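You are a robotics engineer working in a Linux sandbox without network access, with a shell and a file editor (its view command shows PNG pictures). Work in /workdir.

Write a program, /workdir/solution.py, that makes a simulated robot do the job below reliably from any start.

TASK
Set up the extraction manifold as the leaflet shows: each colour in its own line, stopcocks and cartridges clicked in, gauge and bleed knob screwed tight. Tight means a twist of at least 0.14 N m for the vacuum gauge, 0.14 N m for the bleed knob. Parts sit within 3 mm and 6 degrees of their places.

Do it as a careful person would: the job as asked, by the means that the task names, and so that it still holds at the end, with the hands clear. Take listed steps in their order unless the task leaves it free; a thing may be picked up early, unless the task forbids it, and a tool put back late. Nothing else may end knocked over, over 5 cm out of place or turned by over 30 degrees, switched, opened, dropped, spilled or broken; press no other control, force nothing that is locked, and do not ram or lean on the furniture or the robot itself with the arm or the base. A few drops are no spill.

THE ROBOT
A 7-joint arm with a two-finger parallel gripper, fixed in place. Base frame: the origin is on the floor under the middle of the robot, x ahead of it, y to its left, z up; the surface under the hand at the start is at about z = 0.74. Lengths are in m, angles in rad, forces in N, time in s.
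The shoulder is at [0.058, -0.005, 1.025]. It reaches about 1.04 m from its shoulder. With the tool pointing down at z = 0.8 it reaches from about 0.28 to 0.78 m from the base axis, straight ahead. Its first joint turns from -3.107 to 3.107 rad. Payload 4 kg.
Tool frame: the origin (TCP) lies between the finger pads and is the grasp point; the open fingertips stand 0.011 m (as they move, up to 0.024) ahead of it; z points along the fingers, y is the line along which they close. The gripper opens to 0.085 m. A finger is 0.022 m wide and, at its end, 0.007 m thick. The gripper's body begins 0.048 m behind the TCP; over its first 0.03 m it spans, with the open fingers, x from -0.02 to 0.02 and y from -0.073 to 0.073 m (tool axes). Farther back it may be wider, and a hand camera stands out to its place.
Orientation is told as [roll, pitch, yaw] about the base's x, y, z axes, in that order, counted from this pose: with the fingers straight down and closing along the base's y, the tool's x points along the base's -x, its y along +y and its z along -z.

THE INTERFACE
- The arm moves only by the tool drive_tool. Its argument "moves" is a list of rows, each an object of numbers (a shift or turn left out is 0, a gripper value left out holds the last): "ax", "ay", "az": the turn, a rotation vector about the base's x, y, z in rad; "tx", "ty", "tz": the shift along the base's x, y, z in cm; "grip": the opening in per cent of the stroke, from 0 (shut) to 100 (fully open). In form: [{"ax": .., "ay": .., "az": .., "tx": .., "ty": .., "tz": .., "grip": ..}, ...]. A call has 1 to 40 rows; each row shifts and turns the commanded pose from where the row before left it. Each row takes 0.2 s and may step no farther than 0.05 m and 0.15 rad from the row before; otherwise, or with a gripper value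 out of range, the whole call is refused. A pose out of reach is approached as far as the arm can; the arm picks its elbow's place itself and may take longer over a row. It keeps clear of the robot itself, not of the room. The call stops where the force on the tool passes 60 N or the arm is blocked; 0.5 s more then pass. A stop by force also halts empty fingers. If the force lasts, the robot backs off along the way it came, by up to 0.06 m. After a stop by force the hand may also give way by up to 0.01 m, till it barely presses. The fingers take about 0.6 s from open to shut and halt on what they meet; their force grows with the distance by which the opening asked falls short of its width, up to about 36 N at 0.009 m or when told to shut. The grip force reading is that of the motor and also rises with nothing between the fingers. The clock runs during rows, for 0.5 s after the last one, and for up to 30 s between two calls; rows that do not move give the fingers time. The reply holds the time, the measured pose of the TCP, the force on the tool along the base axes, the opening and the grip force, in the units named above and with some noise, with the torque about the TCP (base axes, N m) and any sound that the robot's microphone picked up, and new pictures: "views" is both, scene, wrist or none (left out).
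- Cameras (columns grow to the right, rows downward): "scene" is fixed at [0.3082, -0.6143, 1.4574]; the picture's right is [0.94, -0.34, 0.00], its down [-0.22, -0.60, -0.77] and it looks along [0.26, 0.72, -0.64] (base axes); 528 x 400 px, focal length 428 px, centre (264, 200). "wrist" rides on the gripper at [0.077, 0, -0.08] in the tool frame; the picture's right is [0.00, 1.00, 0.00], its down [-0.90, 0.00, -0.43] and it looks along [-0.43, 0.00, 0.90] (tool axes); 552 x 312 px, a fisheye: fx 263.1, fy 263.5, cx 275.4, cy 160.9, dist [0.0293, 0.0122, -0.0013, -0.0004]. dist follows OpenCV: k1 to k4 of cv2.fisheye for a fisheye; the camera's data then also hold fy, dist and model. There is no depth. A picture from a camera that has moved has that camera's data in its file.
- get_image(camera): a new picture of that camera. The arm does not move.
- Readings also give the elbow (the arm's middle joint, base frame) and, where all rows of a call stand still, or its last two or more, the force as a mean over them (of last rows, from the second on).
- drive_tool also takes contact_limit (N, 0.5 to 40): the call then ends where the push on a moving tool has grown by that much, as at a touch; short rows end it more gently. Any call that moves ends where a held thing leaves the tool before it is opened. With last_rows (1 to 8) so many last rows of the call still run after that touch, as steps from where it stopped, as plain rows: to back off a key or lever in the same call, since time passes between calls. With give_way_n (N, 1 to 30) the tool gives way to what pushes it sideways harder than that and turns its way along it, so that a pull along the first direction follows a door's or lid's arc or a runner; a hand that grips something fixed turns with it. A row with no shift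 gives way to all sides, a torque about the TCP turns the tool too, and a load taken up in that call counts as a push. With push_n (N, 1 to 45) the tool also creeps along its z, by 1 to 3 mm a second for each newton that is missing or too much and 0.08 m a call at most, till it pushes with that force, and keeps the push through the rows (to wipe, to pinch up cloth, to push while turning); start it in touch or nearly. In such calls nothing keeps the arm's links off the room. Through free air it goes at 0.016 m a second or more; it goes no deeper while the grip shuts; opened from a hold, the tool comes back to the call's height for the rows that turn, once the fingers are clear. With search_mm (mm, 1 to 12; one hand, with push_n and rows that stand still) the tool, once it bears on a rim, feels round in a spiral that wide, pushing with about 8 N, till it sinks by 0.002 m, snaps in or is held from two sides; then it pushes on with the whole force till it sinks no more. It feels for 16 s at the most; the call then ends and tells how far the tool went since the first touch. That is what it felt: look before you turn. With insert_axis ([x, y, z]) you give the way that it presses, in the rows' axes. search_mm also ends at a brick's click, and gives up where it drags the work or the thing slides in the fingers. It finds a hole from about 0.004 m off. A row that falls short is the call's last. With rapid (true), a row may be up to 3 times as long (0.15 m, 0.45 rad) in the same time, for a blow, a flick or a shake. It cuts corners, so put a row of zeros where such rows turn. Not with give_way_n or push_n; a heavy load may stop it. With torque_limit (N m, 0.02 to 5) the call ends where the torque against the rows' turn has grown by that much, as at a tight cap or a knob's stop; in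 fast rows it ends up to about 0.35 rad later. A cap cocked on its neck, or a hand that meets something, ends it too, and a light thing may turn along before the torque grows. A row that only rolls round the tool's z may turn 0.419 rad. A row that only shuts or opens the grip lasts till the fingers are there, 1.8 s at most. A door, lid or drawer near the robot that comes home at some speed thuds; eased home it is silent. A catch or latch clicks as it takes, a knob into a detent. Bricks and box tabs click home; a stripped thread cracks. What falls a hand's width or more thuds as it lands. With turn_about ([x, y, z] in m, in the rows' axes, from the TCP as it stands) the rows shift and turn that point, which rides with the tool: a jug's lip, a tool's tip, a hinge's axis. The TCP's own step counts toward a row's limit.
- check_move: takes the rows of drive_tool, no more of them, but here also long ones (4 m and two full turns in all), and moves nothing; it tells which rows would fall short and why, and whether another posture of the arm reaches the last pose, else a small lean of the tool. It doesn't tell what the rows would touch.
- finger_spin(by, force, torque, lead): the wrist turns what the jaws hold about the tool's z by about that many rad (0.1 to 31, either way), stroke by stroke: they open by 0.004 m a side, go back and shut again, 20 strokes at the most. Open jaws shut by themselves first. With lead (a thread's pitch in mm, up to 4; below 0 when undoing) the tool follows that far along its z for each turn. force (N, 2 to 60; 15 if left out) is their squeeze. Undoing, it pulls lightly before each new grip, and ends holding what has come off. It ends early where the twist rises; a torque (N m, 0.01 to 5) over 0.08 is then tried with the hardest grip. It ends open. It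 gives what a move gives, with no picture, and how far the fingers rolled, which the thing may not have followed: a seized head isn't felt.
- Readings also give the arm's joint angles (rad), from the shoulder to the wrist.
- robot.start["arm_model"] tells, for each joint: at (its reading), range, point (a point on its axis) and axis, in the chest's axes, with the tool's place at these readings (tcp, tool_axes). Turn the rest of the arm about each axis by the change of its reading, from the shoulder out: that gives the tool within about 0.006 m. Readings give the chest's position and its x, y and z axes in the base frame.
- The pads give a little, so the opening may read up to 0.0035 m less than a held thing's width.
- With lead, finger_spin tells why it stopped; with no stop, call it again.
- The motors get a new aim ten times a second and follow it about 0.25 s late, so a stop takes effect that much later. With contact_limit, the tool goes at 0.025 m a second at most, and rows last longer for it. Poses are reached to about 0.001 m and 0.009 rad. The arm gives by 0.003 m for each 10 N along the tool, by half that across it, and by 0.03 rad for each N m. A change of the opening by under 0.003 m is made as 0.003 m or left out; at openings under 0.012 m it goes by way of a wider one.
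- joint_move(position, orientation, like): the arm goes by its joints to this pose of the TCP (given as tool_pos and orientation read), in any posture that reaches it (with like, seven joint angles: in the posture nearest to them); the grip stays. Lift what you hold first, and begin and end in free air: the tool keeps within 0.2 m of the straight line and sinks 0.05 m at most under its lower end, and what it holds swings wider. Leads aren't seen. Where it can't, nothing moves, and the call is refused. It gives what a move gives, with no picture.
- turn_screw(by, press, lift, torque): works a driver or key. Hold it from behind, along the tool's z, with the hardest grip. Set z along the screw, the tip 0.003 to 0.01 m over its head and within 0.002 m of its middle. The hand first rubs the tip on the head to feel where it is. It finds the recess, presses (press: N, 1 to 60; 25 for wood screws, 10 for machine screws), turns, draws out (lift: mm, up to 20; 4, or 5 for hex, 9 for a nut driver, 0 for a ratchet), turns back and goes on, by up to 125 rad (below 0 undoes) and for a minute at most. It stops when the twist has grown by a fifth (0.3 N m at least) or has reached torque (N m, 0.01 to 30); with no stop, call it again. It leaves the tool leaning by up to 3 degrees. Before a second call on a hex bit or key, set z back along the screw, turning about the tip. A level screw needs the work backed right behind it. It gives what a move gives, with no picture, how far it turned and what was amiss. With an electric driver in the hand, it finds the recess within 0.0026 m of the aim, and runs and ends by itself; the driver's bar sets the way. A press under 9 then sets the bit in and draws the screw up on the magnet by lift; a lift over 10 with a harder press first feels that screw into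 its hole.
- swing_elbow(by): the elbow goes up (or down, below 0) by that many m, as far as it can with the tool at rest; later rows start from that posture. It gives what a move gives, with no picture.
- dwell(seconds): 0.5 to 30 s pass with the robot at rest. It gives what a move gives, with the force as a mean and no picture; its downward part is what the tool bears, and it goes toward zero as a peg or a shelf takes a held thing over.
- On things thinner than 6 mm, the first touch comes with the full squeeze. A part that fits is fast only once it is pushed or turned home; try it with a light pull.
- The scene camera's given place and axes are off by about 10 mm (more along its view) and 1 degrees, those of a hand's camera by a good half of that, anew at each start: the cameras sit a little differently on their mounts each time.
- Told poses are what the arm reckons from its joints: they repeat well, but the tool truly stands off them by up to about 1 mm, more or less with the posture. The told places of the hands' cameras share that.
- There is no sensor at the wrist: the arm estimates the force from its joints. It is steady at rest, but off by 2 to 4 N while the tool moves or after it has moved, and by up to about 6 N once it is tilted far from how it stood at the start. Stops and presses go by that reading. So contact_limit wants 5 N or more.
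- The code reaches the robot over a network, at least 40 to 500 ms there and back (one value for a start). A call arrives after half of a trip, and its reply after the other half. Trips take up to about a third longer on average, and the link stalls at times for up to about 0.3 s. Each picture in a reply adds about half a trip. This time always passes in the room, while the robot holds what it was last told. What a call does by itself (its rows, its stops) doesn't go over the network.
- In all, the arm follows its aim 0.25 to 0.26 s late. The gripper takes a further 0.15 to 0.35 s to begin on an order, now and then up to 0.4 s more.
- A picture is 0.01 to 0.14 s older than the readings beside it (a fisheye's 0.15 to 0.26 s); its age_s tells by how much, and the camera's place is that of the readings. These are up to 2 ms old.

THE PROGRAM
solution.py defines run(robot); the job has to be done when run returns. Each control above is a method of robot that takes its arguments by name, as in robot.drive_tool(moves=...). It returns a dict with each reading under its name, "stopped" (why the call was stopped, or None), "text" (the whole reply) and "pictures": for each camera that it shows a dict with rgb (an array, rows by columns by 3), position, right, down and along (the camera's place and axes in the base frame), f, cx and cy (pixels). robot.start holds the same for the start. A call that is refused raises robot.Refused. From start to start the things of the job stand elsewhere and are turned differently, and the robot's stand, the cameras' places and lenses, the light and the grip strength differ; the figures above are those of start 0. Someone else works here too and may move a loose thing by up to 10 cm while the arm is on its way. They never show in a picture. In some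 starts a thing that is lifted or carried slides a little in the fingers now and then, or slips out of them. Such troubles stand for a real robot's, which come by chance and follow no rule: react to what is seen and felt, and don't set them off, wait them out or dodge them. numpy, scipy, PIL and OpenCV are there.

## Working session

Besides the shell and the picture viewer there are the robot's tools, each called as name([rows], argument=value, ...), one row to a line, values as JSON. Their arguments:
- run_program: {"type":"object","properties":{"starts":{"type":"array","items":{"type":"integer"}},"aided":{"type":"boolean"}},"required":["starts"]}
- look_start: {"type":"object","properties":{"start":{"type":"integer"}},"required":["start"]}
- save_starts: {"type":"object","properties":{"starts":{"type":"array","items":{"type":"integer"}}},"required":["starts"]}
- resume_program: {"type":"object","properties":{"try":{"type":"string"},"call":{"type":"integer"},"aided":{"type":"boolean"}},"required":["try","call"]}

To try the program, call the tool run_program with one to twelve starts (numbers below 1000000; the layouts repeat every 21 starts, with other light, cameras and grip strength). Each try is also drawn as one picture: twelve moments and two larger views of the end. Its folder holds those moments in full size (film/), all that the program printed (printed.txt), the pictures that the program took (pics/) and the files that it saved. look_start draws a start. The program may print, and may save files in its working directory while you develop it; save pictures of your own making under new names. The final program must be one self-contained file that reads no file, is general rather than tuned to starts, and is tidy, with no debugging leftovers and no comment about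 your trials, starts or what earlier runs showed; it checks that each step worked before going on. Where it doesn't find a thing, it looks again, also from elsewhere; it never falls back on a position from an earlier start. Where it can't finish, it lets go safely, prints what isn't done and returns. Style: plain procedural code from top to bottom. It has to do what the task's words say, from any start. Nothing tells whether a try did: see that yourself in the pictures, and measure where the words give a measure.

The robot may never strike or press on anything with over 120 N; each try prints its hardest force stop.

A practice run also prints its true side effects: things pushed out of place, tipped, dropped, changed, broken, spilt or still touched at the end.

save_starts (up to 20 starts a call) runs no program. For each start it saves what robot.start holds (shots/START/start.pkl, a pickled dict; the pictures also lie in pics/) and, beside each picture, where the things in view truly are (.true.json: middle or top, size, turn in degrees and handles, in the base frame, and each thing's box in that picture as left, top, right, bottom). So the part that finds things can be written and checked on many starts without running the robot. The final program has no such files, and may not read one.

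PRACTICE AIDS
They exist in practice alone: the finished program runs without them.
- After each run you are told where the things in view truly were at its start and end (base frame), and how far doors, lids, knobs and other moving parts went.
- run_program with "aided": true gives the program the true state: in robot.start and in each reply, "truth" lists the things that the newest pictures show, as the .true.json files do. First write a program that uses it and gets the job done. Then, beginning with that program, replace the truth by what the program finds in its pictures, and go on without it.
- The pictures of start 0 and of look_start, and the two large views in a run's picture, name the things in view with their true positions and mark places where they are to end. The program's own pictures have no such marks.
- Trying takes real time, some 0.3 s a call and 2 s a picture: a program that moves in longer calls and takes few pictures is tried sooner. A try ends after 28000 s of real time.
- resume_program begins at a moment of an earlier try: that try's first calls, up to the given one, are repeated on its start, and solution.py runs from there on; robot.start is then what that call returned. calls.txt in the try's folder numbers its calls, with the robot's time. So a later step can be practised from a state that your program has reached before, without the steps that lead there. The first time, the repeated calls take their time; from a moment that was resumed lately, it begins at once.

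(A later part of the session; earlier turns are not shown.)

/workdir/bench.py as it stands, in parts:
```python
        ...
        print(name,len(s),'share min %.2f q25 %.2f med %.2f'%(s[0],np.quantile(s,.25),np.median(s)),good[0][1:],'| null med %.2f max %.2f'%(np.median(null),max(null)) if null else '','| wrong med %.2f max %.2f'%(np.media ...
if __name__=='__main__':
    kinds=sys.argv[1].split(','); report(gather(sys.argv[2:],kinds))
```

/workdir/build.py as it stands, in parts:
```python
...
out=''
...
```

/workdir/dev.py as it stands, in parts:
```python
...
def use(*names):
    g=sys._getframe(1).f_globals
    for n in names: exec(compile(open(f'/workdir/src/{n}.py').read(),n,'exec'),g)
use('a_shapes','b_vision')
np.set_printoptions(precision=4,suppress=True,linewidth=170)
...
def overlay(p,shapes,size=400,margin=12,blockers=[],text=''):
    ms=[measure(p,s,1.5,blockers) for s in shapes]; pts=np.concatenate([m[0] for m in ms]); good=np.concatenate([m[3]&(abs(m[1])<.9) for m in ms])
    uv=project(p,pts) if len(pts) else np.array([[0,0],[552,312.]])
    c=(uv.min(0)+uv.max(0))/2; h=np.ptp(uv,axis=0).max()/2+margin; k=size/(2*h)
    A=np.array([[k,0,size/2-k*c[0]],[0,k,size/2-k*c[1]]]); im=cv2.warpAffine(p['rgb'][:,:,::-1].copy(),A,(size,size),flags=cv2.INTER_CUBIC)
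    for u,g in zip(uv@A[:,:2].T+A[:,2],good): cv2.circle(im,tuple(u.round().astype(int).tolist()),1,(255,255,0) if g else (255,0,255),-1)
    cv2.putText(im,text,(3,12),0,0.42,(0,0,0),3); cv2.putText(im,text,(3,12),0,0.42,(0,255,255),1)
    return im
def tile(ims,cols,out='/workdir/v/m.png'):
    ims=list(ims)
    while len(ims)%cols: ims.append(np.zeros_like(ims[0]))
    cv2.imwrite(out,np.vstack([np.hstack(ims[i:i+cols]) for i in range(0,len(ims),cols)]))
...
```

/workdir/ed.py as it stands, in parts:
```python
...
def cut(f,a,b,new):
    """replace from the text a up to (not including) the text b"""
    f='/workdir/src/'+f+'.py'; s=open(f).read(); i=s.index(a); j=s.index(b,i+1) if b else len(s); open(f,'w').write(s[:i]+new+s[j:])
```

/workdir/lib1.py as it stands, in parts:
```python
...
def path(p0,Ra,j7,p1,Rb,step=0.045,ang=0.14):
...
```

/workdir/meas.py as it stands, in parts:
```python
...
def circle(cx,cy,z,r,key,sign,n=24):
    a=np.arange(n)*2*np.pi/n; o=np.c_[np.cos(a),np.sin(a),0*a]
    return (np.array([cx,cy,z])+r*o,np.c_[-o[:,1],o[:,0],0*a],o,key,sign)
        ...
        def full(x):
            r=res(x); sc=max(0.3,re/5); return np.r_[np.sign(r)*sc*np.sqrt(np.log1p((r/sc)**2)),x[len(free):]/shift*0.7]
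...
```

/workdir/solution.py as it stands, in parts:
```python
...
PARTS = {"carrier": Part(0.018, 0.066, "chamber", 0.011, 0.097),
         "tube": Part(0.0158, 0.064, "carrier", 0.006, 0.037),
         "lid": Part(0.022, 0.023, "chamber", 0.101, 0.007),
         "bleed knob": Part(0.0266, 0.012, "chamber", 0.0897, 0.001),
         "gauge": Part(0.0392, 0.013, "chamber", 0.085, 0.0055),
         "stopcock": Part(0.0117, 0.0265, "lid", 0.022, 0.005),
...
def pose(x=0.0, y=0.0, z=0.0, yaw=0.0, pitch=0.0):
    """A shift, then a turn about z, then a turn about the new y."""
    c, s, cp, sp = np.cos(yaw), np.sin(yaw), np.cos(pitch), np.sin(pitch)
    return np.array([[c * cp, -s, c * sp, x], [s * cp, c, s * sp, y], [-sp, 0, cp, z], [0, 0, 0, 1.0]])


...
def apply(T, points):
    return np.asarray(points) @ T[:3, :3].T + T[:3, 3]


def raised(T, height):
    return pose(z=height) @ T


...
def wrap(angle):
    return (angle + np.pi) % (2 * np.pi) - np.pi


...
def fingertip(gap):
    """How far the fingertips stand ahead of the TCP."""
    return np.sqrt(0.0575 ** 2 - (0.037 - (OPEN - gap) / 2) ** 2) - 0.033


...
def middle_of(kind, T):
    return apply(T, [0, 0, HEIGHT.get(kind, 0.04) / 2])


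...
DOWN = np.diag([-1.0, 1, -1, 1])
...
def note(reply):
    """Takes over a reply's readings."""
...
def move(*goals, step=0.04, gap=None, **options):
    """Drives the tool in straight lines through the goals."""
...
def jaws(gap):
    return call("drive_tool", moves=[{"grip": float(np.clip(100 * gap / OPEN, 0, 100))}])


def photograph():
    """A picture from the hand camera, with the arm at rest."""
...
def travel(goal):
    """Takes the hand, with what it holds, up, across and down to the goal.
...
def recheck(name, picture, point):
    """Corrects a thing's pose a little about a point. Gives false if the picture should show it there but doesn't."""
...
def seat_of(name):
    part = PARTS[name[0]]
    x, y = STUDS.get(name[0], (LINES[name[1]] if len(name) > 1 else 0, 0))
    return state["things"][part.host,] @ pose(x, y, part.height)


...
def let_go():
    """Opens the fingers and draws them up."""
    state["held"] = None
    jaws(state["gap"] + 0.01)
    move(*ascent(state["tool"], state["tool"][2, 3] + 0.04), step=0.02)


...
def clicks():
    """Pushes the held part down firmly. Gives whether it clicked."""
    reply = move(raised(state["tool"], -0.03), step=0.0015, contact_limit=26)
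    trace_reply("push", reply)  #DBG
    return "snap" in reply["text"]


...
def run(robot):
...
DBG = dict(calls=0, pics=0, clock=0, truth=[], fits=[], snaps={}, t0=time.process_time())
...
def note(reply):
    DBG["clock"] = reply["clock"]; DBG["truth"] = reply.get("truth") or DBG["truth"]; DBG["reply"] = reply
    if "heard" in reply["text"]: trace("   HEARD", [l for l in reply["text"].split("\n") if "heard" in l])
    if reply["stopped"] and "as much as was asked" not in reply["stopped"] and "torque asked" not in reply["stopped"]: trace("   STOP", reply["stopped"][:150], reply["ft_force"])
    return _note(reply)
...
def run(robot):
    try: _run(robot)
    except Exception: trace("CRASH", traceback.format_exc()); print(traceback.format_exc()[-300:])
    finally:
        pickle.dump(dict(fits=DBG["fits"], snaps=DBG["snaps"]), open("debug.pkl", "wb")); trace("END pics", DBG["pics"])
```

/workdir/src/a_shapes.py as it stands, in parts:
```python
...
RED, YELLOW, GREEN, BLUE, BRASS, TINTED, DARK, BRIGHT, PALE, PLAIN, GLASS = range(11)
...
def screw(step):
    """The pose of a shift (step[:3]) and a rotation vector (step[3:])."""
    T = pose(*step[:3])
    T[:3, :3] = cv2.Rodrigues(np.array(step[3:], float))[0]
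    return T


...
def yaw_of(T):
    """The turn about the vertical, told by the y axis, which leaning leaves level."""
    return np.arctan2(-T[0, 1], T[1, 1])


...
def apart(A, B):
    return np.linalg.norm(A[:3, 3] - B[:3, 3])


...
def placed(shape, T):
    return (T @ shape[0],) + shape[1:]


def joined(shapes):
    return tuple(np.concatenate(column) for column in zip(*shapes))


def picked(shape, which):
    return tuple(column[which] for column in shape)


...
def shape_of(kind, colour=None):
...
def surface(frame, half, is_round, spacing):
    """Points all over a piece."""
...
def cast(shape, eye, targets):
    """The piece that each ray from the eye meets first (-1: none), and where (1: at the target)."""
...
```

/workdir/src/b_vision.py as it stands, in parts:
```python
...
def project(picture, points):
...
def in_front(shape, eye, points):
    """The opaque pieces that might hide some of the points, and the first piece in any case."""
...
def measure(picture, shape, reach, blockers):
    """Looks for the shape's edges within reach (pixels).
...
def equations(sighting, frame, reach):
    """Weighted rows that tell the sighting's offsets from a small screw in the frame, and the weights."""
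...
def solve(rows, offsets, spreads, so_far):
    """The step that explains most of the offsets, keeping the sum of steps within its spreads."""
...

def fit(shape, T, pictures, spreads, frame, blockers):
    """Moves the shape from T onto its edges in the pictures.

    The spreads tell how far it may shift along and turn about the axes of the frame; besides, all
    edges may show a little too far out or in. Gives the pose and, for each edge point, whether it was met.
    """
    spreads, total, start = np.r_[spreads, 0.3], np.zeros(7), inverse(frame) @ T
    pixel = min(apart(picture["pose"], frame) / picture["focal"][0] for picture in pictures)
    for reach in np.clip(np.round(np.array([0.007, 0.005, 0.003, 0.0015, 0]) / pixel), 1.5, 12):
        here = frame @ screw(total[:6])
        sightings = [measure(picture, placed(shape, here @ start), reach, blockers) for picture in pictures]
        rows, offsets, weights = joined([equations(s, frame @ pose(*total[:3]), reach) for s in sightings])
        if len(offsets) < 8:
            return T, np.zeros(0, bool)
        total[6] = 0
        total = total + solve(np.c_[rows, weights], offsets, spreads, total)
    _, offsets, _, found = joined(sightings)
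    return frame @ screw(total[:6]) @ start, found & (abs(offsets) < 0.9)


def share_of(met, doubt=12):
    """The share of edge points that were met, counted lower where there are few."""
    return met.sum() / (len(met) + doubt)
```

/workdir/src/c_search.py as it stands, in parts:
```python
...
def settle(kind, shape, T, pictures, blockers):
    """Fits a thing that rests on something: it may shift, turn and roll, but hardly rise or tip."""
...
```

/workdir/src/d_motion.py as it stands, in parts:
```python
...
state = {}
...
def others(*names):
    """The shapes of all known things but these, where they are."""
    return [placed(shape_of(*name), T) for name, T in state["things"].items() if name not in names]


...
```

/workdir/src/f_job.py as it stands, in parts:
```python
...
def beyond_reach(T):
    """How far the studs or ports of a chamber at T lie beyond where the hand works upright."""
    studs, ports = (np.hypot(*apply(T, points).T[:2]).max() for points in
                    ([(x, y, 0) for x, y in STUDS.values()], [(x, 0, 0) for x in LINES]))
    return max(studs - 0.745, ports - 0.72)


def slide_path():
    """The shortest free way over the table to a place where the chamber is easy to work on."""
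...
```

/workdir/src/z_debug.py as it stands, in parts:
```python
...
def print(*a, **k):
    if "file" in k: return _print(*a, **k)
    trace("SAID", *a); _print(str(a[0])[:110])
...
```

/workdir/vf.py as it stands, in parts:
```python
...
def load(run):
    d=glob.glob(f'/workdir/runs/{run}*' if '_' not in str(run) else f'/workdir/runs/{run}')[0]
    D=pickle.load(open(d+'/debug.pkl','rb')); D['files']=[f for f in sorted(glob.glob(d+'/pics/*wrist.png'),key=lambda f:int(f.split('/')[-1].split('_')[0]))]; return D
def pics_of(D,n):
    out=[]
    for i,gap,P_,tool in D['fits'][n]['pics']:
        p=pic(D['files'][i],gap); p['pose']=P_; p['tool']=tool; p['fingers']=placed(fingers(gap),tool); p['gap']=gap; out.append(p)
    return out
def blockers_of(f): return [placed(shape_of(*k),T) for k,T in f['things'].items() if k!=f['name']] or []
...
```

View /workdir/v/m.png

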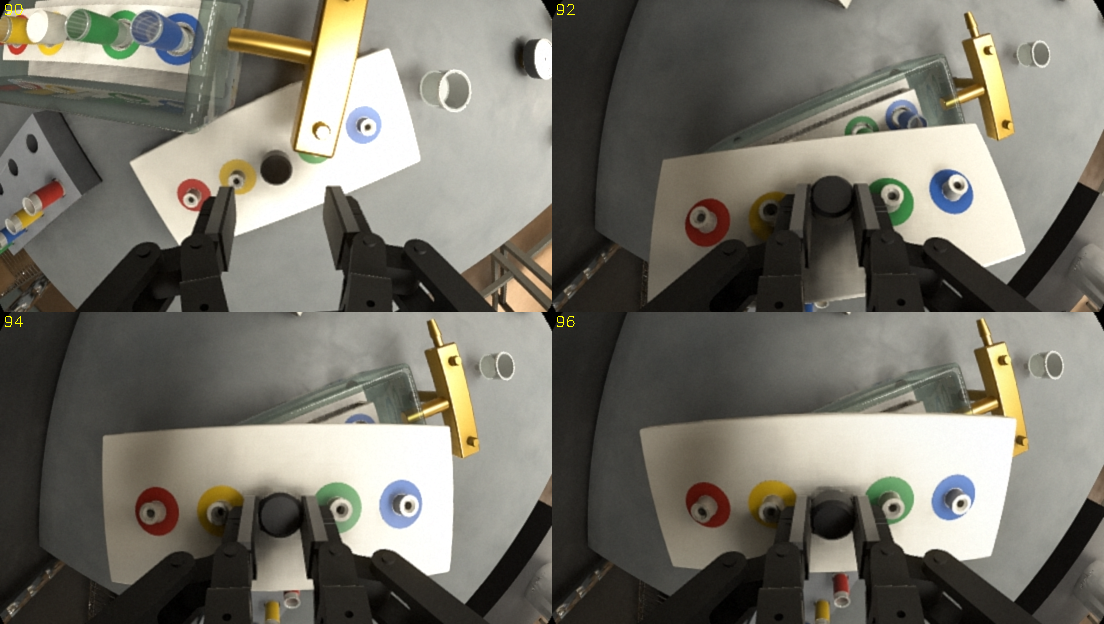

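```bash
cd /workdir && cat t23.py; python3 lg.py 025_start6 0 200 | cut -c1-150 | grep -E "seek|slide|SAID|table"; ls runs/025_start6 runs/025_start6/film | head -30
```

```text
from dev import *
use('c_search','d_motion','e_things','f_job')
def truth_things(s):
    out={}
    for t in json.load(open(glob.glob(f'shots/{s}/**/*scene.true.json',recursive=True)[0]))['things']:
        T=pose(*t['centre'][:2],.74,np.radians(t['yaw'])); n=t['name']
        if 'vacuum chamber' in n: out['chamber',]=T@pose(-.0315,-.01)
        elif 'carrier' in n: out['carrier',]=T
        elif 'lid' in n: out['lid',]=T
        elif 'collection' in n: out.setdefault('t',[]).append(T)
        elif 'cup' in n: out['cup',sum(k[0]=='cup' for k in out)]=T
    ts=out.pop('t'); out['full rack',]=pose(*np.mean([T[:3,3] for T in ts],0),yaw_of(ts[0]))@pose(0,-.024)
    return out
for s in map(int,sys.argv[1:]):
    if s==18: things=truth_things(s); things['leaflet',]=pose(.77,-.27,.74); x0,y0=.28,.33
    else: things,m,x0,y0=pickle.load(open(f'v/things{s}.pkl','rb'))
    state.update(things=things,on={},held=None,room=[box(0.2,1.2,-1,1,0.6,TABLE-0.008,PLAIN),box(0,1.2,y0+.02,y0+.5,0,2,PLAIN),box(x0+.68,x0+1,-1,1,0,2,PLAIN)])
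    t0=time.time()
    try:
        p=slide_path(); print(s,len(p),[(*np.round(T[:2,3],2).tolist(),round(np.degrees(yaw_of(T)))) for T in p[::2]+p[-1:]],'%.0fs'%(time.time()-t0))
    except Stuck as e: print(s,e,'%.0fs'%(time.time()-t0))
28 table 0.250 0.580
28 seek #0 lid 0.59  at 0.501 0.216 0.740 -88 T:4.0,4.1,0.5 0.6deg
28 seek #1 lid 0.79 d -0.7,1.1,0.0 r 0.0,0.0,-0.2 at 0.500 0.217 0.740 -88 T:3.3,5.2,0.5 0.4deg
28 seek #2 carrier 0.83  at 0.397 0.434 0.740 15 T:3.6,5.0,0.0 0.1deg
28 seek #3 chamber 0.64  at 0.698 0.211 0.740 -10 T:3.4,6.9,0.0 -0.1deg
28 seek #4 leaflet 0.83  at 0.726 -0.117 0.740 0
28 seek #5 apparatus 0.37  at 0.605 -0.422 0.740 -1
28 seek #6 full rack 0.60  at 0.645 0.444 0.740 -113
28 seek #7 holder 0.90  at 0.593 -0.155 0.740 -90
46 seek #17 stopcock0 0.70  at 0.374 0.113 0.747 144 lying T:4.0,5.1,2.7 -0.4deg tilt90
46 seek #18 stopcock1 0.66  at 0.602 -0.295 0.747 -118 lying T:0.8,-0.1,-0.0 -0.1deg tilt90
46 seek #19 stopcock2 0.72  at 0.644 0.014 0.747 50 lying T:0.8,0.5,0.1 1.2deg tilt90
46 seek #20 stopcock3 0.67  at 0.451 0.006 0.746 71 lying T:none
46 seek #21 gauge 0.36  at 0.341 0.016 0.740 0
46 seek #22 bleed knob 0.87  at 0.551 -0.000 0.740 0
46 seek #23 cup0 0.63  at 0.641 -0.322 0.740 0 T:1.4,-0.2,0.0
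46 seek #24 cup1 0.56  at 0.465 -0.131 0.740 0 T:1.1,-0.1,0.0
46 seek #25 cup2 0.54  at 0.506 -0.063 0.740 0 T:1.2,0.2,0.0
46 seek #26 cup3 0.52  at 0.439 -0.272 0.740 0 T:0.5,0.1,0.0
61 slide 19 [0.69 0.2 ] -0.172 [0.63 0.2 ] -1.732 False
61 SAID Stopped at: there is no room to take hold of the chamber. Not done: carrier, tube of the red line, tube of the yellow line, tube of the green 
runs/025_start6:
calls.txt
debug.pkl
film
film.png
log.txt
pics
printed.txt
solution.py

runs/025_start6/film:
00_0s.png
01_15s.png
02_27s.png
03_38s.png
04_52s.png
05_83s.png
06_110s.png
07_125s.png
08_157s.png
09_179s.png
10_199s.png
11_221s.png
```

```bash
cd /workdir && cat > plan.py <<'E'
from dev import *
use('c_search','d_motion','e_things','f_job')
def trace(*a): print(*a)
def snapshot(run,k=0):
    D=pickle.load(open(f'/workdir/runs/{run}/debug.pkl','rb')); c=sorted(D['snaps'])[k] if k<100 else k
    steps,s=pickle.loads(D['snaps'][c]); state.clear(); state.update(s); return steps
def px(p): p=np.asarray(p); return np.c_[(0.65-p[...,1])*450,(1.0-p[...,0])*450].round().astype(np.int32)
def draw(extra=(),text=''):
    im=np.full((380,560,3),235,np.uint8); C=[(0,0,220),(0,200,220),(0,160,0),(200,60,0),(30,150,200),(200,0,200),(40,40,40),(255,255,255),(200,200,200),(150,150,150),(190,200,150)]
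    for r in (.4,.72,.745): cv2.circle(im,tuple(px([[0,0]])[0].tolist()),int(r*450),(180,180,255))
    ps=sorted([p for s in others() for p in zip(*s)],key=lambda p:p[0][2,3])
    for p in ps: cv2.fillConvexPoly(im,cv2.convexHull(px(surface(*p[:3],.02))),C[p[3]])
    for s,c in extra:
        for p in zip(*s): cv2.polylines(im,[cv2.convexHull(px(surface(*p[:3],.02)))],True,c)
    (a,b)=state['area']; cv2.rectangle(im,tuple(px([a])[0].tolist()),tuple(px([b])[0].tolist()),(0,0,0)); cv2.putText(im,text,(3,14),0,.5,(0,0,0)); return im
if __name__=='__main__':
    ims=[]
    for r in sys.argv[1:]:
        snapshot(r); t0=time.time(); p=slide_path(); print(r,time.time()-t0,beyond_reach(p[0]))
        ims.append(draw([(placed(shape_of('chamber'),p[-1]),(0,0,255))],r))
    tile(ims,2)
E
python3 plan.py 025_start0 025_start3 025_start6 025_start18
```

```text
025_start0 0.5560519695281982 0.13347155504751795
025_start3 0.017201662063598633 0.023775907991010925
025_start6 0.6090667247772217 0.1389137336506604
025_start18 0.2929353713989258 0.0655124324194174
```

View /workdir/v/m.png

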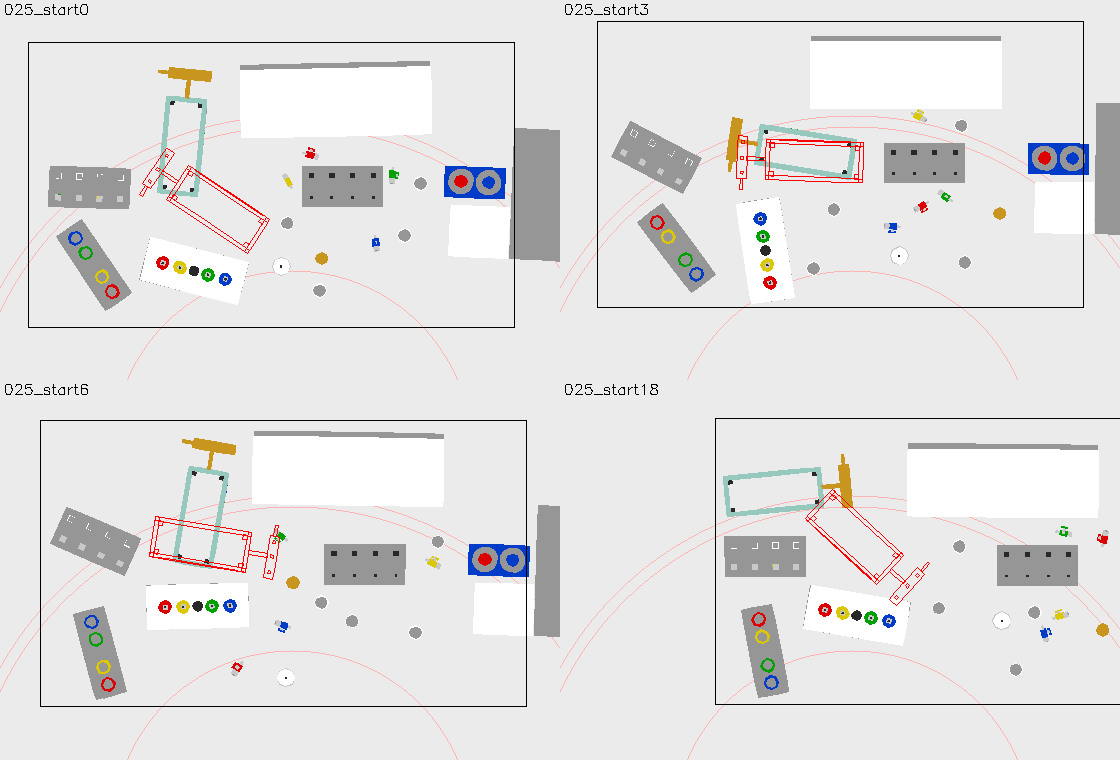

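```bash
cd /workdir && cat build.py ed.py bench.py; python3 lg.py 025_start0 50 80 | grep -E "sli|STOP|chamber"; python3 lg.py 025_start18 50 90 | grep -E "sli|STOP|chamber"; python3 lg.py 025_start3 50 90 | grep -E "sli|STOP|chamber"
```

```text
import sys,glob
final='final' in sys.argv
out=''
for f in sorted(glob.glob('/workdir/src/*.py')):
    if final and 'debug' in f: continue
    out+=''.join(l for l in open(f) if not(final and '#DBG' in l))
open('/workdir/solution.py','w').write(out); compile(out,'s','exec'); print(len(out.split('\n')),'lines')
def sub(f,a,b):
    f='/workdir/src/'+f+'.py'; s=open(f).read(); assert s.count(a)==1,(f,a,s.count(a)); open(f,'w').write(s.replace(a,b))
def cut(f,a,b,new):
    """replace from the text a up to (not including) the text b"""
    f='/workdir/src/'+f+'.py'; s=open(f).read(); i=s.index(a); j=s.index(b,i+1) if b else len(s); open(f,'w').write(s[:i]+new+s[j:])
# bench.py RUNS... : shares of recorded fits with the current code, and of the same fits moved away / in a wrong colour
from tune import *
import collections
def gather(runs,kinds,most=12):
    items=collections.defaultdict(list)
    for r in runs:
        D=load(r); by=collections.defaultdict(list)
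        for n,f in enumerate(D['fits']):
            if f['tag'] in('confirm','hold','sits','recheck') and f['name'][0] in kinds and f['pics']: by[f['name'],f['tag']].append(n)
        for k,ns in by.items():
            for n in ns[::max(1,len(ns)//most)][:most]: items[k[0]].append((r,n,D['fits'][n],pics_of(D,n)[:1]))
    return items
def report(items):
    for name,its in sorted(items.items(),key=str):
        good,null,wrong,mv=[],[],[],[]
        for r,n,f,ps in its:
            T,sh,_=refit(f,ps,shape_of(*name)); good.append((sh,r[-7:],n)); mv.append(apart(T,f['T'])*1000)
            if f['tag']!='hold':
                g=dict(f,T=pose(.018,.018)@f['T']); null.append(refit(g,ps,shape_of(*name))[1])
                if len(name)>1 and name[0]!='cup': wrong.append(refit(f,ps,shape_of(name[0],(name[1]+1)%4))[1])
        good.sort(); s=[g[0] for g in good]
        print(name,len(s),'share min %.2f q25 %.2f med %.2f'%(s[0],np.quantile(s,.25),np.median(s)),good[0][1:],'| null med %.2f max %.2f'%(np.median(null),max(null)) if null else '','| wrong med %.2f max %.2f'%(np.median(wrong),max(wrong)) if wrong else '','| moved %.1f'%np.median(mv))
if __name__=='__main__':
    kinds=sys.argv[1].split(','); report(gather(sys.argv[2:],kinds))
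57 STEP chamber
61 confirm #31 chamber 0.46 d 0.5,-1.6,0.0 r 0.0,0.0,0.5 T:-1.6,-1.3,0.0 -0.0deg
61 confirm #32 chamber 0.56 d 0.2,1.1,0.0 r 0.0,0.0,-0.4 T:-1.4,-0.4,0.0 -0.4deg
61 slide 10 [0.68 0.25] -0.095 [0.54 0.17] 0.985 True
68 slid [0.5757, 0.1412, 0.8474] [11.5, 0.5, 3.0] 0.015
75 confirm #33 chamber 0.10 d 2.2,0.5,0.0 r 0.0,0.0,-1.5 T:-16.9,-3.5,0.0 15.9deg
50 STEP chamber
54 confirm #29 chamber 0.61 d 0.1,0.1,0.0 r 0.0,0.0,-0.1 T:1.2,-0.9,0.0 0.4deg
54 confirm #30 chamber 0.59 d 0.3,0.2,0.0 r 0.0,0.0,0.0 T:1.5,-0.8,0.0 0.4deg
54 slide 10 [0.75 0.18] -1.476 [ 0.65 -0.  ] -2.316 True
62 slid [0.6256, 0.0334, 0.847] [6.2, 9.3, -0.1] 0.008
70 confirm #31 chamber 0.64 d 1.2,2.0,0.0 r 0.0,0.0,0.4 T:1.6,-0.4,0.0 0.1deg
70 confirm #32 chamber 0.72 d -0.2,-0.2,0.0 r 0.0,0.0,-0.1 T:1.3,-0.6,0.0 0.1deg
74 confirm #33 chamber 0.65 d -0.1,0.1,0.0 r 0.0,0.0,0.1 T:1.3,-0.6,0.0 0.2deg
74 confirm #34 chamber 0.72 d 0.2,-0.5,0.0 r 0.0,0.0,-0.1 T:1.4,-1.0,0.0 0.0deg
89 recheck #39 chamber 0.62 d -0.6,0.6,0.0 r 0.0,0.0,-0.1 T:0.8,-0.4,0.0 -0.0deg
52 STEP chamber
56 confirm #29 chamber 0.41 d 0.1,0.3,0.0 r 0.0,0.0,0.1 T:-1.5,0.8,0.0 0.0deg
56 confirm #30 chamber 0.44 d -0.0,-0.1,0.0 r 0.0,0.0,-0.0 T:-1.6,0.8,0.0 -0.0deg
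56 slide 2 [0.66 0.11] 1.414 [0.64 0.09] 1.534 True
63 slid [0.6043, 0.0958, 0.8471] [4.3, 7.9, 0.8] 0.008
70 confirm #31 chamber 0.47 d -1.2,-0.3,0.0 r 0.0,0.0,0.1 T:-2.0,0.1,0.0 0.6deg
70 confirm #32 chamber 0.59 d -0.2,0.1,0.0 r 0.0,0.0,-0.1 T:-2.1,0.2,0.0 0.5deg
74 confirm #33 chamber 0.46 d 0.1,0.1,0.0 r 0.0,0.0,0.0 T:-2.0,0.3,0.0 0.5deg
74 confirm #34 chamber 0.58 d -0.2,-0.1,0.0 r 0.0,0.0,-0.0 T:-2.2,0.3,0.0 0.5deg
89 recheck #39 chamber 0.56 d -0.3,0.2,0.0 r 0.0,0.0,-0.0 T:-2.5,0.4,0.0 0.5deg
```

```bash
cd /workdir && cat > exp.py <<'E'
# exp.py RUN_startS SNAPCALL file.py : dev library + that snapshot + an experiment's run body (or, with no file, the job from that step on)
import sys,glob,pickle,base64,subprocess
subprocess.run(['python3','build.py'])
D=pickle.load(open(f'/workdir/runs/{sys.argv[1]}/debug.pkl','rb'))
if len(sys.argv)<3: print({c:pickle.loads(s)[0][0] for c,s in D['snaps'].items()}); sys.exit()
import zlib
s=open('solution.py').read()+f"\nimport zlib\nSNAP={base64.b64encode(zlib.compress(D['snaps'][int(sys.argv[2])]))!r}\n"
s+='''
def _run(robot):
    steps,s=pickle.loads(zlib.decompress(base64.b64decode(SNAP))); state.update(s,robot=robot); note(robot.start); DBG["calls"]=%d
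    experiment(steps)
'''%int(sys.argv[2])
s+=open(sys.argv[3]).read()
open('solution.py','w').write(s); compile(s,'s','exec')
E
cat > x1.py <<'E'
def experiment(steps):
    name=("stopcock",0); part=PARTS["stopcock"]; state["things"][name]=seat_of(name)
    def truth():
        photograph(); m=middle_of("stopcock",seat_of(name))
        t=min([t for t in DBG["truth"] if "stopcock" in t["name"]],key=lambda t:np.linalg.norm(m-t["centre"])); return t
    def above(yaw): return pose(*apply(seat_of(name), [0, 0, part.level]), yaw) @ DOWN @ pose(z=-fingertip(part.width))
    jaws(.023); travel(raised(above(np.pi),.04)); recheck(("lid",),photograph(),seat_of(name)[:3,3]); t=truth()
    def flat(t): return np.pi+wrap((np.radians(t["yaw"])+np.pi/8-np.pi)*8)/8
    for d in (0,4,-4,8,-8,12,-12,17,-17):
        y=flat(t)+np.radians(d); move(raised(above(y),.025)); move(above(y),step=.005,contact_limit=8); out=[t["yaw"]]
        for k in range(2):
            jaws(0); g=state["gap"]; out.append((truth()["yaw"],round(g*1000,1))); jaws(.023); t=truth(); out.append(t["yaw"])
        print(f"{d} {out} tilt {t['tilt']}")
    y=flat(t); move(above(y)); jaws(0); print(f"click {clicks()}"); t=truth(); print(f"{t['yaw']} {t['centre']}")
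    r=move(pose(*state["tool"][:3,3],y+.2)@DOWN,torque_limit=.3); t=truth(); print(f"turned {t['yaw']} {t['centre']} {r['torque']} {r['stopped']}")
    jaws(.023); t=truth(); print(f"open {t['yaw']} {t['centre']}"); let_go()
E
python3 exp.py 025_start0 327 x1.py
```

```text
1558 lines
```

resume_program(try="025_start0", call=387, aided=true)

```text
start 0: the program ran to its end; ended at 1300 s after 104 calls; force stops 0; side effects: none; picture: runs/026_start0/film.png
truly, at the start (base frame, m): glass vacuum chamber middle [0.71, 0.253, 0.794], turned -5.0 degrees; tube carrier middle [0.412, 0.443, 0.783], turned 34.0 degrees; chamber lid middle [0.4, 0.221, 0.76], turned -104.0 degrees; collection tube middle [0.609, 0.431, 0.784], turned -91.0 degrees; sample cup middle [0.482, -0.249, 0.764], turned -78.0 degrees; collection tube middle [0.611, 0.523, 0.784], turned -91.0 degrees; sample cup middle [0.357, -0.059, 0.764], turned -176.0 degrees; collection tube middle [0.608, 0.385, 0.784], turned -91.0 degrees; sample cup middle [0.507, 0.013, 0.764], turned 62.0 degrees; collection tube middle [0.61, 0.477, 0.784], turned -91.0 degrees; sample cup middle [0.597, -0.285, 0.764], turned 108.0 degrees; stopcock middle [0.662, -0.04, 0.746], turned -13.0 degrees; sorbent cartridge middle [0.56, 0.386, 0.779], turned -91.0 degrees; stopcock middle [0.599, 0.015, 0.746], turned 122.0 degrees; sorbent cartridge middle [0.561, 0.432, 0.779], turned -91.0 degrees; stopcock middle [0.615, -0.225, 0.746], turned -94.0 degrees
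truly, at the end (base frame, m): glass vacuum chamber middle [0.575, 0.2, 0.794], turned 37.0 degrees; tube carrier middle [0.555, 0.173, 0.794], turned 37.0 degrees; chamber lid middle [0.555, 0.173, 0.861], turned 37.0 degrees; sample cup middle [0.482, -0.249, 0.764], turned -78.0 degrees; sample cup middle [0.357, -0.059, 0.764], turned -176.0 degrees; sample cup middle [0.507, 0.013, 0.764], turned 62.0 degrees; sample cup middle [0.597, -0.285, 0.764], turned 108.0 degrees; stopcock middle [0.494, 0.129, 0.88], turned -79.0 degrees; sorbent cartridge middle [0.56, 0.386, 0.779], turned -91.0 degrees; stopcock middle [0.599, 0.015, 0.746], turned 122.0 degrees; sorbent cartridge middle [0.561, 0.432, 0.779], turned -91.0 degrees; stopcock middle [0.615, -0.225, 0.746], turned -94.0 degrees; sorbent cartridge middle [0.563, 0.524, 0.779], turned -91.0 degrees; stopcock middle [0.465, -0.187, 0.746], turned -85.0 degrees; sorbent cartridge middle [0.562, 0.478, 0.779], turned -91.0 degrees; vacuum gauge middle [0.665, 0.295, 0.836], turned 120.0 degrees
0 [-85.0, (-84.0, 11.2), -84.0, (-84.0, 11.2), -85.0] tilt 0
4 [-85.0, (-83.0, 11.2), -83.0, (-83.0, 11.2), -83.0] tilt 0
-4 [-83.0, (-85.0, 11.2), -85.0, (-88.0, 11.2), -88.0] tilt 0
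8 [-88.0, (-82.0, 11.2), -82.0, (-80.0, 11.2), -81.0] tilt 0
-8 [-81.0, (-82.0, 11.6), -82.0, (-83.0, 11.6), -83.0] tilt 0
12 [-83.0, (-82.0, 11.6), -83.0, (-80.0, 11.6), -81.0] tilt 0
-12 [-81.0, (-84.0, 12.0), -84.0, (-90.0, 11.6), -90.0] tilt 0
17 [-90.0, (-87.0, 12.0), -88.0, (-86.0, 12.0), -86.0] tilt 0
-17 [-86.0, (-86.0, 12.0), -86.0, (-87.0, 12.0), -87.0] tilt 0
click True
-87.0 [0.494, 0.13, 0.88]
turned -79.0 [0.494, 0.129, 0.88] [0.33, -0.04, 0.04] None
open -79.0 [0.494, 0.129, 0.88]
```

```bash
cd /workdir && cat > e1.py <<'E'
from ed import *
cut('b_vision','def fit(','def share_of','''def fit(shape, T, pictures, spreads, frame, blockers):
    """Moves the shape from T onto its edges in the pictures.

    The spreads tell how far it may shift along and turn about the axes of the frame. Besides, all
    edges may show a little too far out or in, and each of several pictures may be a little off.
    Gives the pose and, for each edge point, whether it was met.
    """
    spreads = np.r_[spreads, 0.3, [0.0006 * (len(pictures) > 1)] * 3 * len(pictures)]
    total, start = np.zeros(len(spreads)), inverse(frame) @ T
    pixel = min(apart(picture["pose"], frame) / picture["focal"][0] for picture in pictures)
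    for reach in np.clip(np.round(np.array([0.007, 0.005, 0.003, 0.0015, 0]) / pixel), 1.5, 12):
        parts = []
        for i, picture in enumerate(pictures):
            own = slice(7 + 3 * i, 10 + 3 * i)
            here = frame @ pose(*total[own])
            sighting = measure(picture, placed(shape, here @ screw(total[:6]) @ start), reach, blockers)
            by_thing, offsets, weights = equations(sighting, here @ pose(*total[:3]), reach)
            rows = np.zeros((len(offsets), len(total)))
            rows[:, :6], rows[:, 6], rows[:, own] = by_thing, weights, by_thing[:, :3]
            parts.append((rows, offsets, sighting[3] & (abs(sighting[1]) < 0.9)))
        rows, offsets, met = joined(parts)
        if len(offsets) < 8:
            return T, np.zeros(0, bool)
        total[6] = 0
        total = total + solve(rows, offsets, spreads, total)
    return frame @ screw(total[:6]) @ start, met


''')
E
python3 e1.py; cat > t25.py <<'E'
from vf import *
import os
items=[]
for d in sorted(glob.glob('runs/02[1-5]*')):
    if not os.path.exists(d+'/debug.pkl'): continue
    D=load(d[5:])
    for n,f in enumerate(D['fits']):
        if f['tag']=='handle':
            mid=apply(f['T'],[0,0,.0175]); c=[t for t in f['truth'] if 'stopcock' in t['name'] and np.linalg.norm(mid-t['centre'])<.02]
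            ps=pics_of(D,n)
            items.append((d[5:],n,f,ps,c[0] if c else None))
            print(d[5:],n,f['name'][1],len(ps),'est %.1f'%np.degrees(yaw_of(f['T'])),c and (c[0]['yaw'],c[0]['tilt']))
pickle.dump(items,open('v/handles.pkl','wb'))
E
python3 t25.py
```

```text
024_start2 145 0 2 est -144.3 (-146.0, 0)
024_start4 125 0 2 est -143.9 (-145.0, 0)
024_start4 128 0 2 est -82.7 (-82.0, 0)
024_start4 145 1 2 est -98.4 (-100.0, 0)
025_start0 133 0 2 est -83.7 (-85.0, 0)
025_start0 136 0 2 est 37.5 (38.0, 0)
025_start0 151 1 2 est 119.7 (118.0, 0)
025_start0 154 1 2 est 35.8 (35.0, 0)
025_start0 157 1 2 est 41.1 (42.0, 0)
025_start0 172 2 2 est 28.9 (37.0, 0)
025_start0 175 2 2 est 48.1 (50.0, 0)
025_start0 178 2 2 est 47.3 (40.0, 0)
025_start0 181 2 2 est 31.8 (31.0, 0)
025_start3 121 0 2 est -165.3 (-167.0, 0)
025_start3 124 0 2 est 83.0 (84.0, 0)
025_start3 135 1 2 est 71.5 (72.0, 0)
025_start3 138 1 2 est 86.3 (87.0, 0)
025_start3 153 2 2 est 90.9 (91.0, 0)
025_start3 164 3 2 est 88.6 []
```

```bash
cd /workdir && cat > t26.py <<'E'
from vf import *
items=[i for i in pickle.load(open('v/handles.pkl','rb')) if i[4]]
ims=[]; errs=[]
for run,n,f,ps,t in items:
    name=f['name']; shape=shape_of(*name); bl=blockers_of(f); body=picked(shape,[0,1,2,5]); home=f['ref']
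    truth=np.radians(t['yaw']); out=[]
    T,met=settle('stopcock',body,home,ps,bl)
    Ts=[fit(body,T,[p],(.001,.001,.001,0,0,0),pose(*T[:3,3]),bl)[0] for p in ps]
    def agree(turn,k):
        _,o,_,fo=measure(ps[k],placed(shape,Ts[k]@pose(yaw=turn-yaw_of(Ts[k]))),1.5,bl); return np.sum(fo*np.exp(-o**2)-.3)
    A=np.arange(-np.pi,np.pi,.06); r=max(A,key=lambda a:agree(a,0)+agree(a,1))
    B=r+np.arange(-.2,.201,.01); c=np.array([[agree(a,k) for a in B] for k in (0,1)])
    e=[np.degrees(wrap(B[v.argmax()]-truth)) for v in (c[0],c[1],c.sum(0))]
    # gradient refinement with the whole shape
    T2,met2=fit(shape,T@pose(yaw=B[c.sum(0).argmax()]-yaw_of(T)),ps,(.001,.001,.001,.01,.01,.1),pose(*middle_of('stopcock',T)),bl)
    print(run,n,name[1],'body %.2f'%share_of(met),np.round(e,1),'fit %.1f'%np.degrees(wrap(yaw_of(T2)-truth)),'%.2f'%share_of(met2),'old %.1f'%np.degrees(wrap(yaw_of(f['T'])-truth)))
    if name[1]==2:
        for k in (0,1): ims.append(overlay(ps[k],[placed(shape,Ts[k]@pose(yaw=truth-yaw_of(Ts[k])))],240,8,bl,'%s %d'%(run[-7:],n)))
tile(ims,5)
E
python3 t26.py
```

```text
024_start2 145 0 body 0.39 [-16.2 -26.  -26. ] fit -24.2 0.43 old 1.7
024_start4 125 0 body 0.55 [-2.3  1.1  1.1] fit -0.1 0.59 old 1.1
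024_start4 128 0 body 0.38 [ 0.5 -4.  -4. ] fit -1.8 0.47 old -0.7
024_start4 145 1 body 0.52 [3.7 3.1 3.7] fit 1.6 0.57 old 1.6
025_start0 133 0 body 0.44 [ 3.  -7.9  1.3] fit -0.4 0.49 old 1.3
025_start0 136 0 body 0.42 [-3.1  3.2 -0.3] fit -1.1 0.48 old -0.5
025_start0 151 1 body 0.38 [-76.3 -76.8 -76.8] fit -75.5 0.36 old 1.7
025_start0 154 1 body 0.53 [-1.3  3.9 -1.3] fit 2.5 0.52 old 0.8
025_start0 157 1 body 0.51 [-4.3  2.   2. ] fit 0.1 0.51 old -0.9
025_start0 172 2 body 0.42 [12.8 12.2 12.8] fit 12.0 0.43 old -8.1
025_start0 175 2 body 0.41 [ 2.  -2.   0.9] fit 2.0 0.43 old -1.9
025_start0 178 2 body 0.37 [-81.3 -74.5 -83.1] fit -83.3 0.37 old 7.3
025_start0 181 2 body 0.44 [ 5.6 -1.9  0.4] fit 1.5 0.47 old 0.8
025_start3 121 0 body 0.40 [-2.7  5.3  0.2] fit 2.2 0.48 old 1.7
025_start3 124 0 body 0.30 [ -1.6 -11.9  -9.6] fit -4.3 0.38 old -1.0
025_start3 135 1 body 0.49 [-7.3 -3.9 -3.9] fit -3.1 0.54 old -0.5
025_start3 138 1 body 0.47 [ 2.3 -8.  -0.6] fit -0.3 0.49 old -0.7
025_start3 153 2 body 0.40 [-1.1 -9.7 -1.1] fit -0.9 0.43 old -0.1
```

View /workdir/v/m.png

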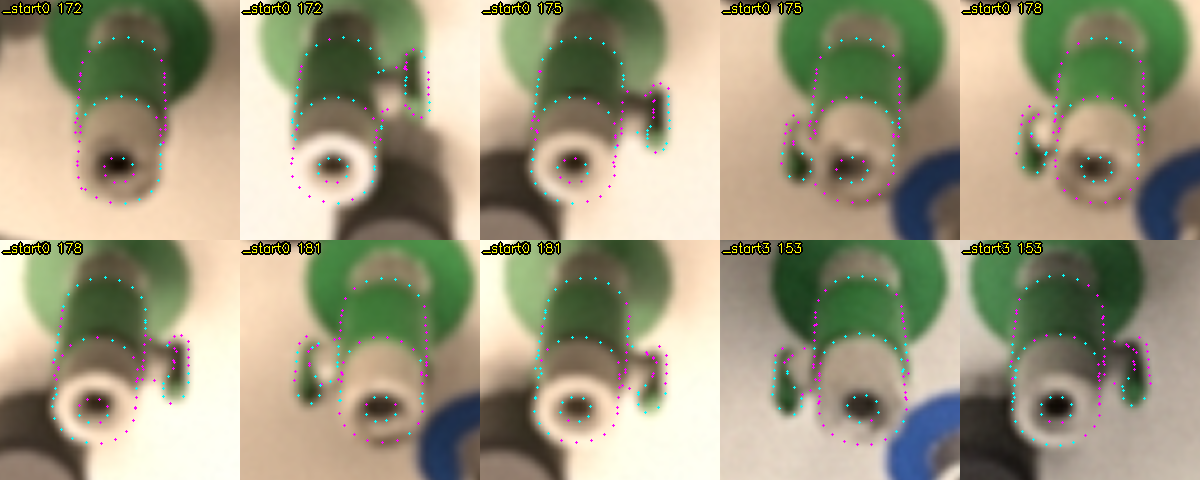

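```bash
cd /workdir && cat > t26.py <<'E'
from vf import *
items=[i for i in pickle.load(open('v/handles.pkl','rb')) if i[4]]
def contrast(picture,shape,T,blockers,turns,mode):
    eye,point=picture["pose"][:3,3],middle_of("stopcock",T)
    ticks=np.arange(-.021,.021,.00035); axes=np.linalg.svd((point-eye)[None])[2][1:]
    grid=point+np.stack(np.meshgrid(ticks,ticks),-1)@axes
    where=project(picture,grid).astype(np.float32); grid=grid.reshape(-1,3)
    tint,light=(cv2.remap(picture["layers"][k],where,None,cv2.INTER_LINEAR).ravel() for k in (TINTED,DARK))
    ink=tint*mode[0]-light
    behind,depth=cast(in_front(joined([placed(picked(shape,[0,1,2]),T)]+blockers),eye,grid),eye,grid)
    behind=behind+1; cnt=np.maximum(np.bincount(behind),1)
    med=np.array([np.median(ink[behind==k]) if (behind==k).any() else 0 for k in range(len(cnt))])
    rest=ink-med[behind]
    if mode[1]: rest=np.where(behind==np.argmax(cnt),rest,0)   # only against the white lid
    out=[]
    for turn in turns:
        piece,d=cast(placed(picked(shape,[3,4]),T@pose(yaw=turn-yaw_of(T))),eye,grid)
        lever=(piece==1)&(d<depth)
        if mode[1]: lever&=behind==np.argmax(cnt)
        out.append((rest[lever]-mode[2]).sum())
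    return np.array(out)
res={}
for run,n,f,ps,t in items:
    name=f['name']; shape=shape_of(*name); bl=blockers_of(f); body=picked(shape,[0,1,2,5]); home=f['ref']
    truth=np.radians(t['yaw']); out=[]
    T,met=settle('stopcock',body,home,ps,bl)
    Ts=[fit(body,T,[p],(.001,.001,.001,0,0,0),pose(*T[:3,3]),bl)[0] for p in ps]
    for mode in [(.67,0,.1),(.67,1,.1),(.67,1,.2),(1.5,1,.2),(3,1,.2)]:
        t0=time.time()
        A=np.arange(-np.pi,np.pi,.1); r=A[sum(contrast(p,shape,X,bl,A,mode) for p,X in zip(ps,Ts)).argmax()]
        B=r+np.arange(-.2,.201,.02); c=np.array([contrast(p,shape,X,bl,B,mode) for p,X in zip(ps,Ts)])
        e=[np.degrees(wrap(B[v.argmax()]-truth)) for v in (c[0],c[1],c.sum(0))]; out.append('%4.0f %4.0f =%5.1f'%tuple(e))
    print(run,n,name[1],' | '.join(out),'old %.1f'%np.degrees(wrap(yaw_of(f['T'])-truth)),'%.1f'%(time.time()-t0))
E
python3 t26.py
```

```text
024_start2 145 0  -34  -56 =-45.6 |  -34  -46 =-45.6 |  -31  -42 =-39.9 |   -1  -11 = -0.8 |    0  -11 =  0.4 old 1.7 0.8
024_start4 125 0   -3    4 = -0.6 |   -3    4 = -0.6 |   -3    4 = -0.6 |   -3    4 = -0.6 |   -3    4 = -0.6 old 1.1 0.8
024_start4 128 0    1   -5 = -1.7 |    1   -5 = -1.7 |    1   -5 = -1.7 |    1   -5 = -1.7 |    1   -5 = -1.7 old -0.7 0.8
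024_start4 145 1   -2    4 =  0.2 |   -2    4 =  0.2 |   -2    4 =  0.2 |   -2    4 =  0.2 |   -2    3 =  0.2 old 1.6 0.8
025_start0 133 0    2   -8 = -2.2 |    2   -8 = -2.2 |    4   -7 = -1.0 |    4   -7 = -2.2 |    4   -8 = -2.2 old 1.3 0.8
025_start0 136 0   -5    3 = -0.3 |   -5    3 = -0.3 |   -5    3 = -0.3 |   -5    3 = -0.3 |   -5    3 = -0.3 old -0.5 0.8
025_start0 151 1   -5   -3 = -3.5 |   -5   -3 = -3.5 |   -5   -3 = -3.5 |   -5   -1 = -2.4 |   -5   -1 = -1.2 old 1.7 0.8
025_start0 154 1   -3    5 =  1.6 |   -3    5 =  1.6 |   -3    5 =  1.6 |   -3    5 =  1.6 |   -3    3 =  2.7 old 0.8 0.8
025_start0 157 1   -1    4 =  1.5 |   -1    4 =  1.5 |   -1    5 =  2.6 |   -2    4 =  1.5 |   -2    4 =  1.5 old -0.9 0.8
025_start0 172 2  -22  -34 =-33.7 |  -22  -34 =-33.7 |   10  -11 =  0.7 |   10  -11 =  0.7 |   10  -11 = -0.4 old -8.1 0.8
025_start0 175 2   -2    3 =  2.6 |   -2    3 =  2.6 |   -2    5 =  3.8 |   -2    5 =  2.6 |   -2    5 =  1.5 old -1.9 0.8
025_start0 178 2    3   -3 =  0.0 |    3   -3 =  0.0 |    3   -3 =  1.2 |    3   -3 =  1.2 |    3   -3 =  1.2 old 7.3 0.8
025_start0 181 2    7   -4 =  2.1 |    7   -4 =  2.1 |    6   -4 =  2.1 |    6   -4 =  2.1 |    4   -4 = -1.3 old 0.8 0.8
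025_start3 121 0   -3    6 =  0.8 |   -3    6 =  0.8 |   -3    6 =  0.8 |   -3    6 =  0.8 |   -2    6 =  0.8 old 1.7 0.7
025_start3 124 0    1  -12 = -7.3 |    1  -12 = -7.3 |    1  -13 = -9.6 |    1  -13 = -7.3 |    1  -12 = -7.3 old -1.0 0.8
025_start3 135 1   -6   -2 = -4.5 |   -6   -2 = -4.5 |   -6   -1 = -4.5 |   -6   -2 = -4.5 |   -6   -2 = -4.5 old -0.5 0.8
025_start3 138 1    1   -6 = -2.3 |    1   -6 = -2.3 |    2   -6 = -2.3 |    1   -6 = -2.3 |    1   -5 = -2.3 old -0.7 0.8
025_start3 153 2    1   -4 = -1.7 |    1   -4 = -1.7 |   -1   -5 = -1.7 |   -1   -5 = -1.7 |    1   -5 = -1.7 old -0.1 0.8
```

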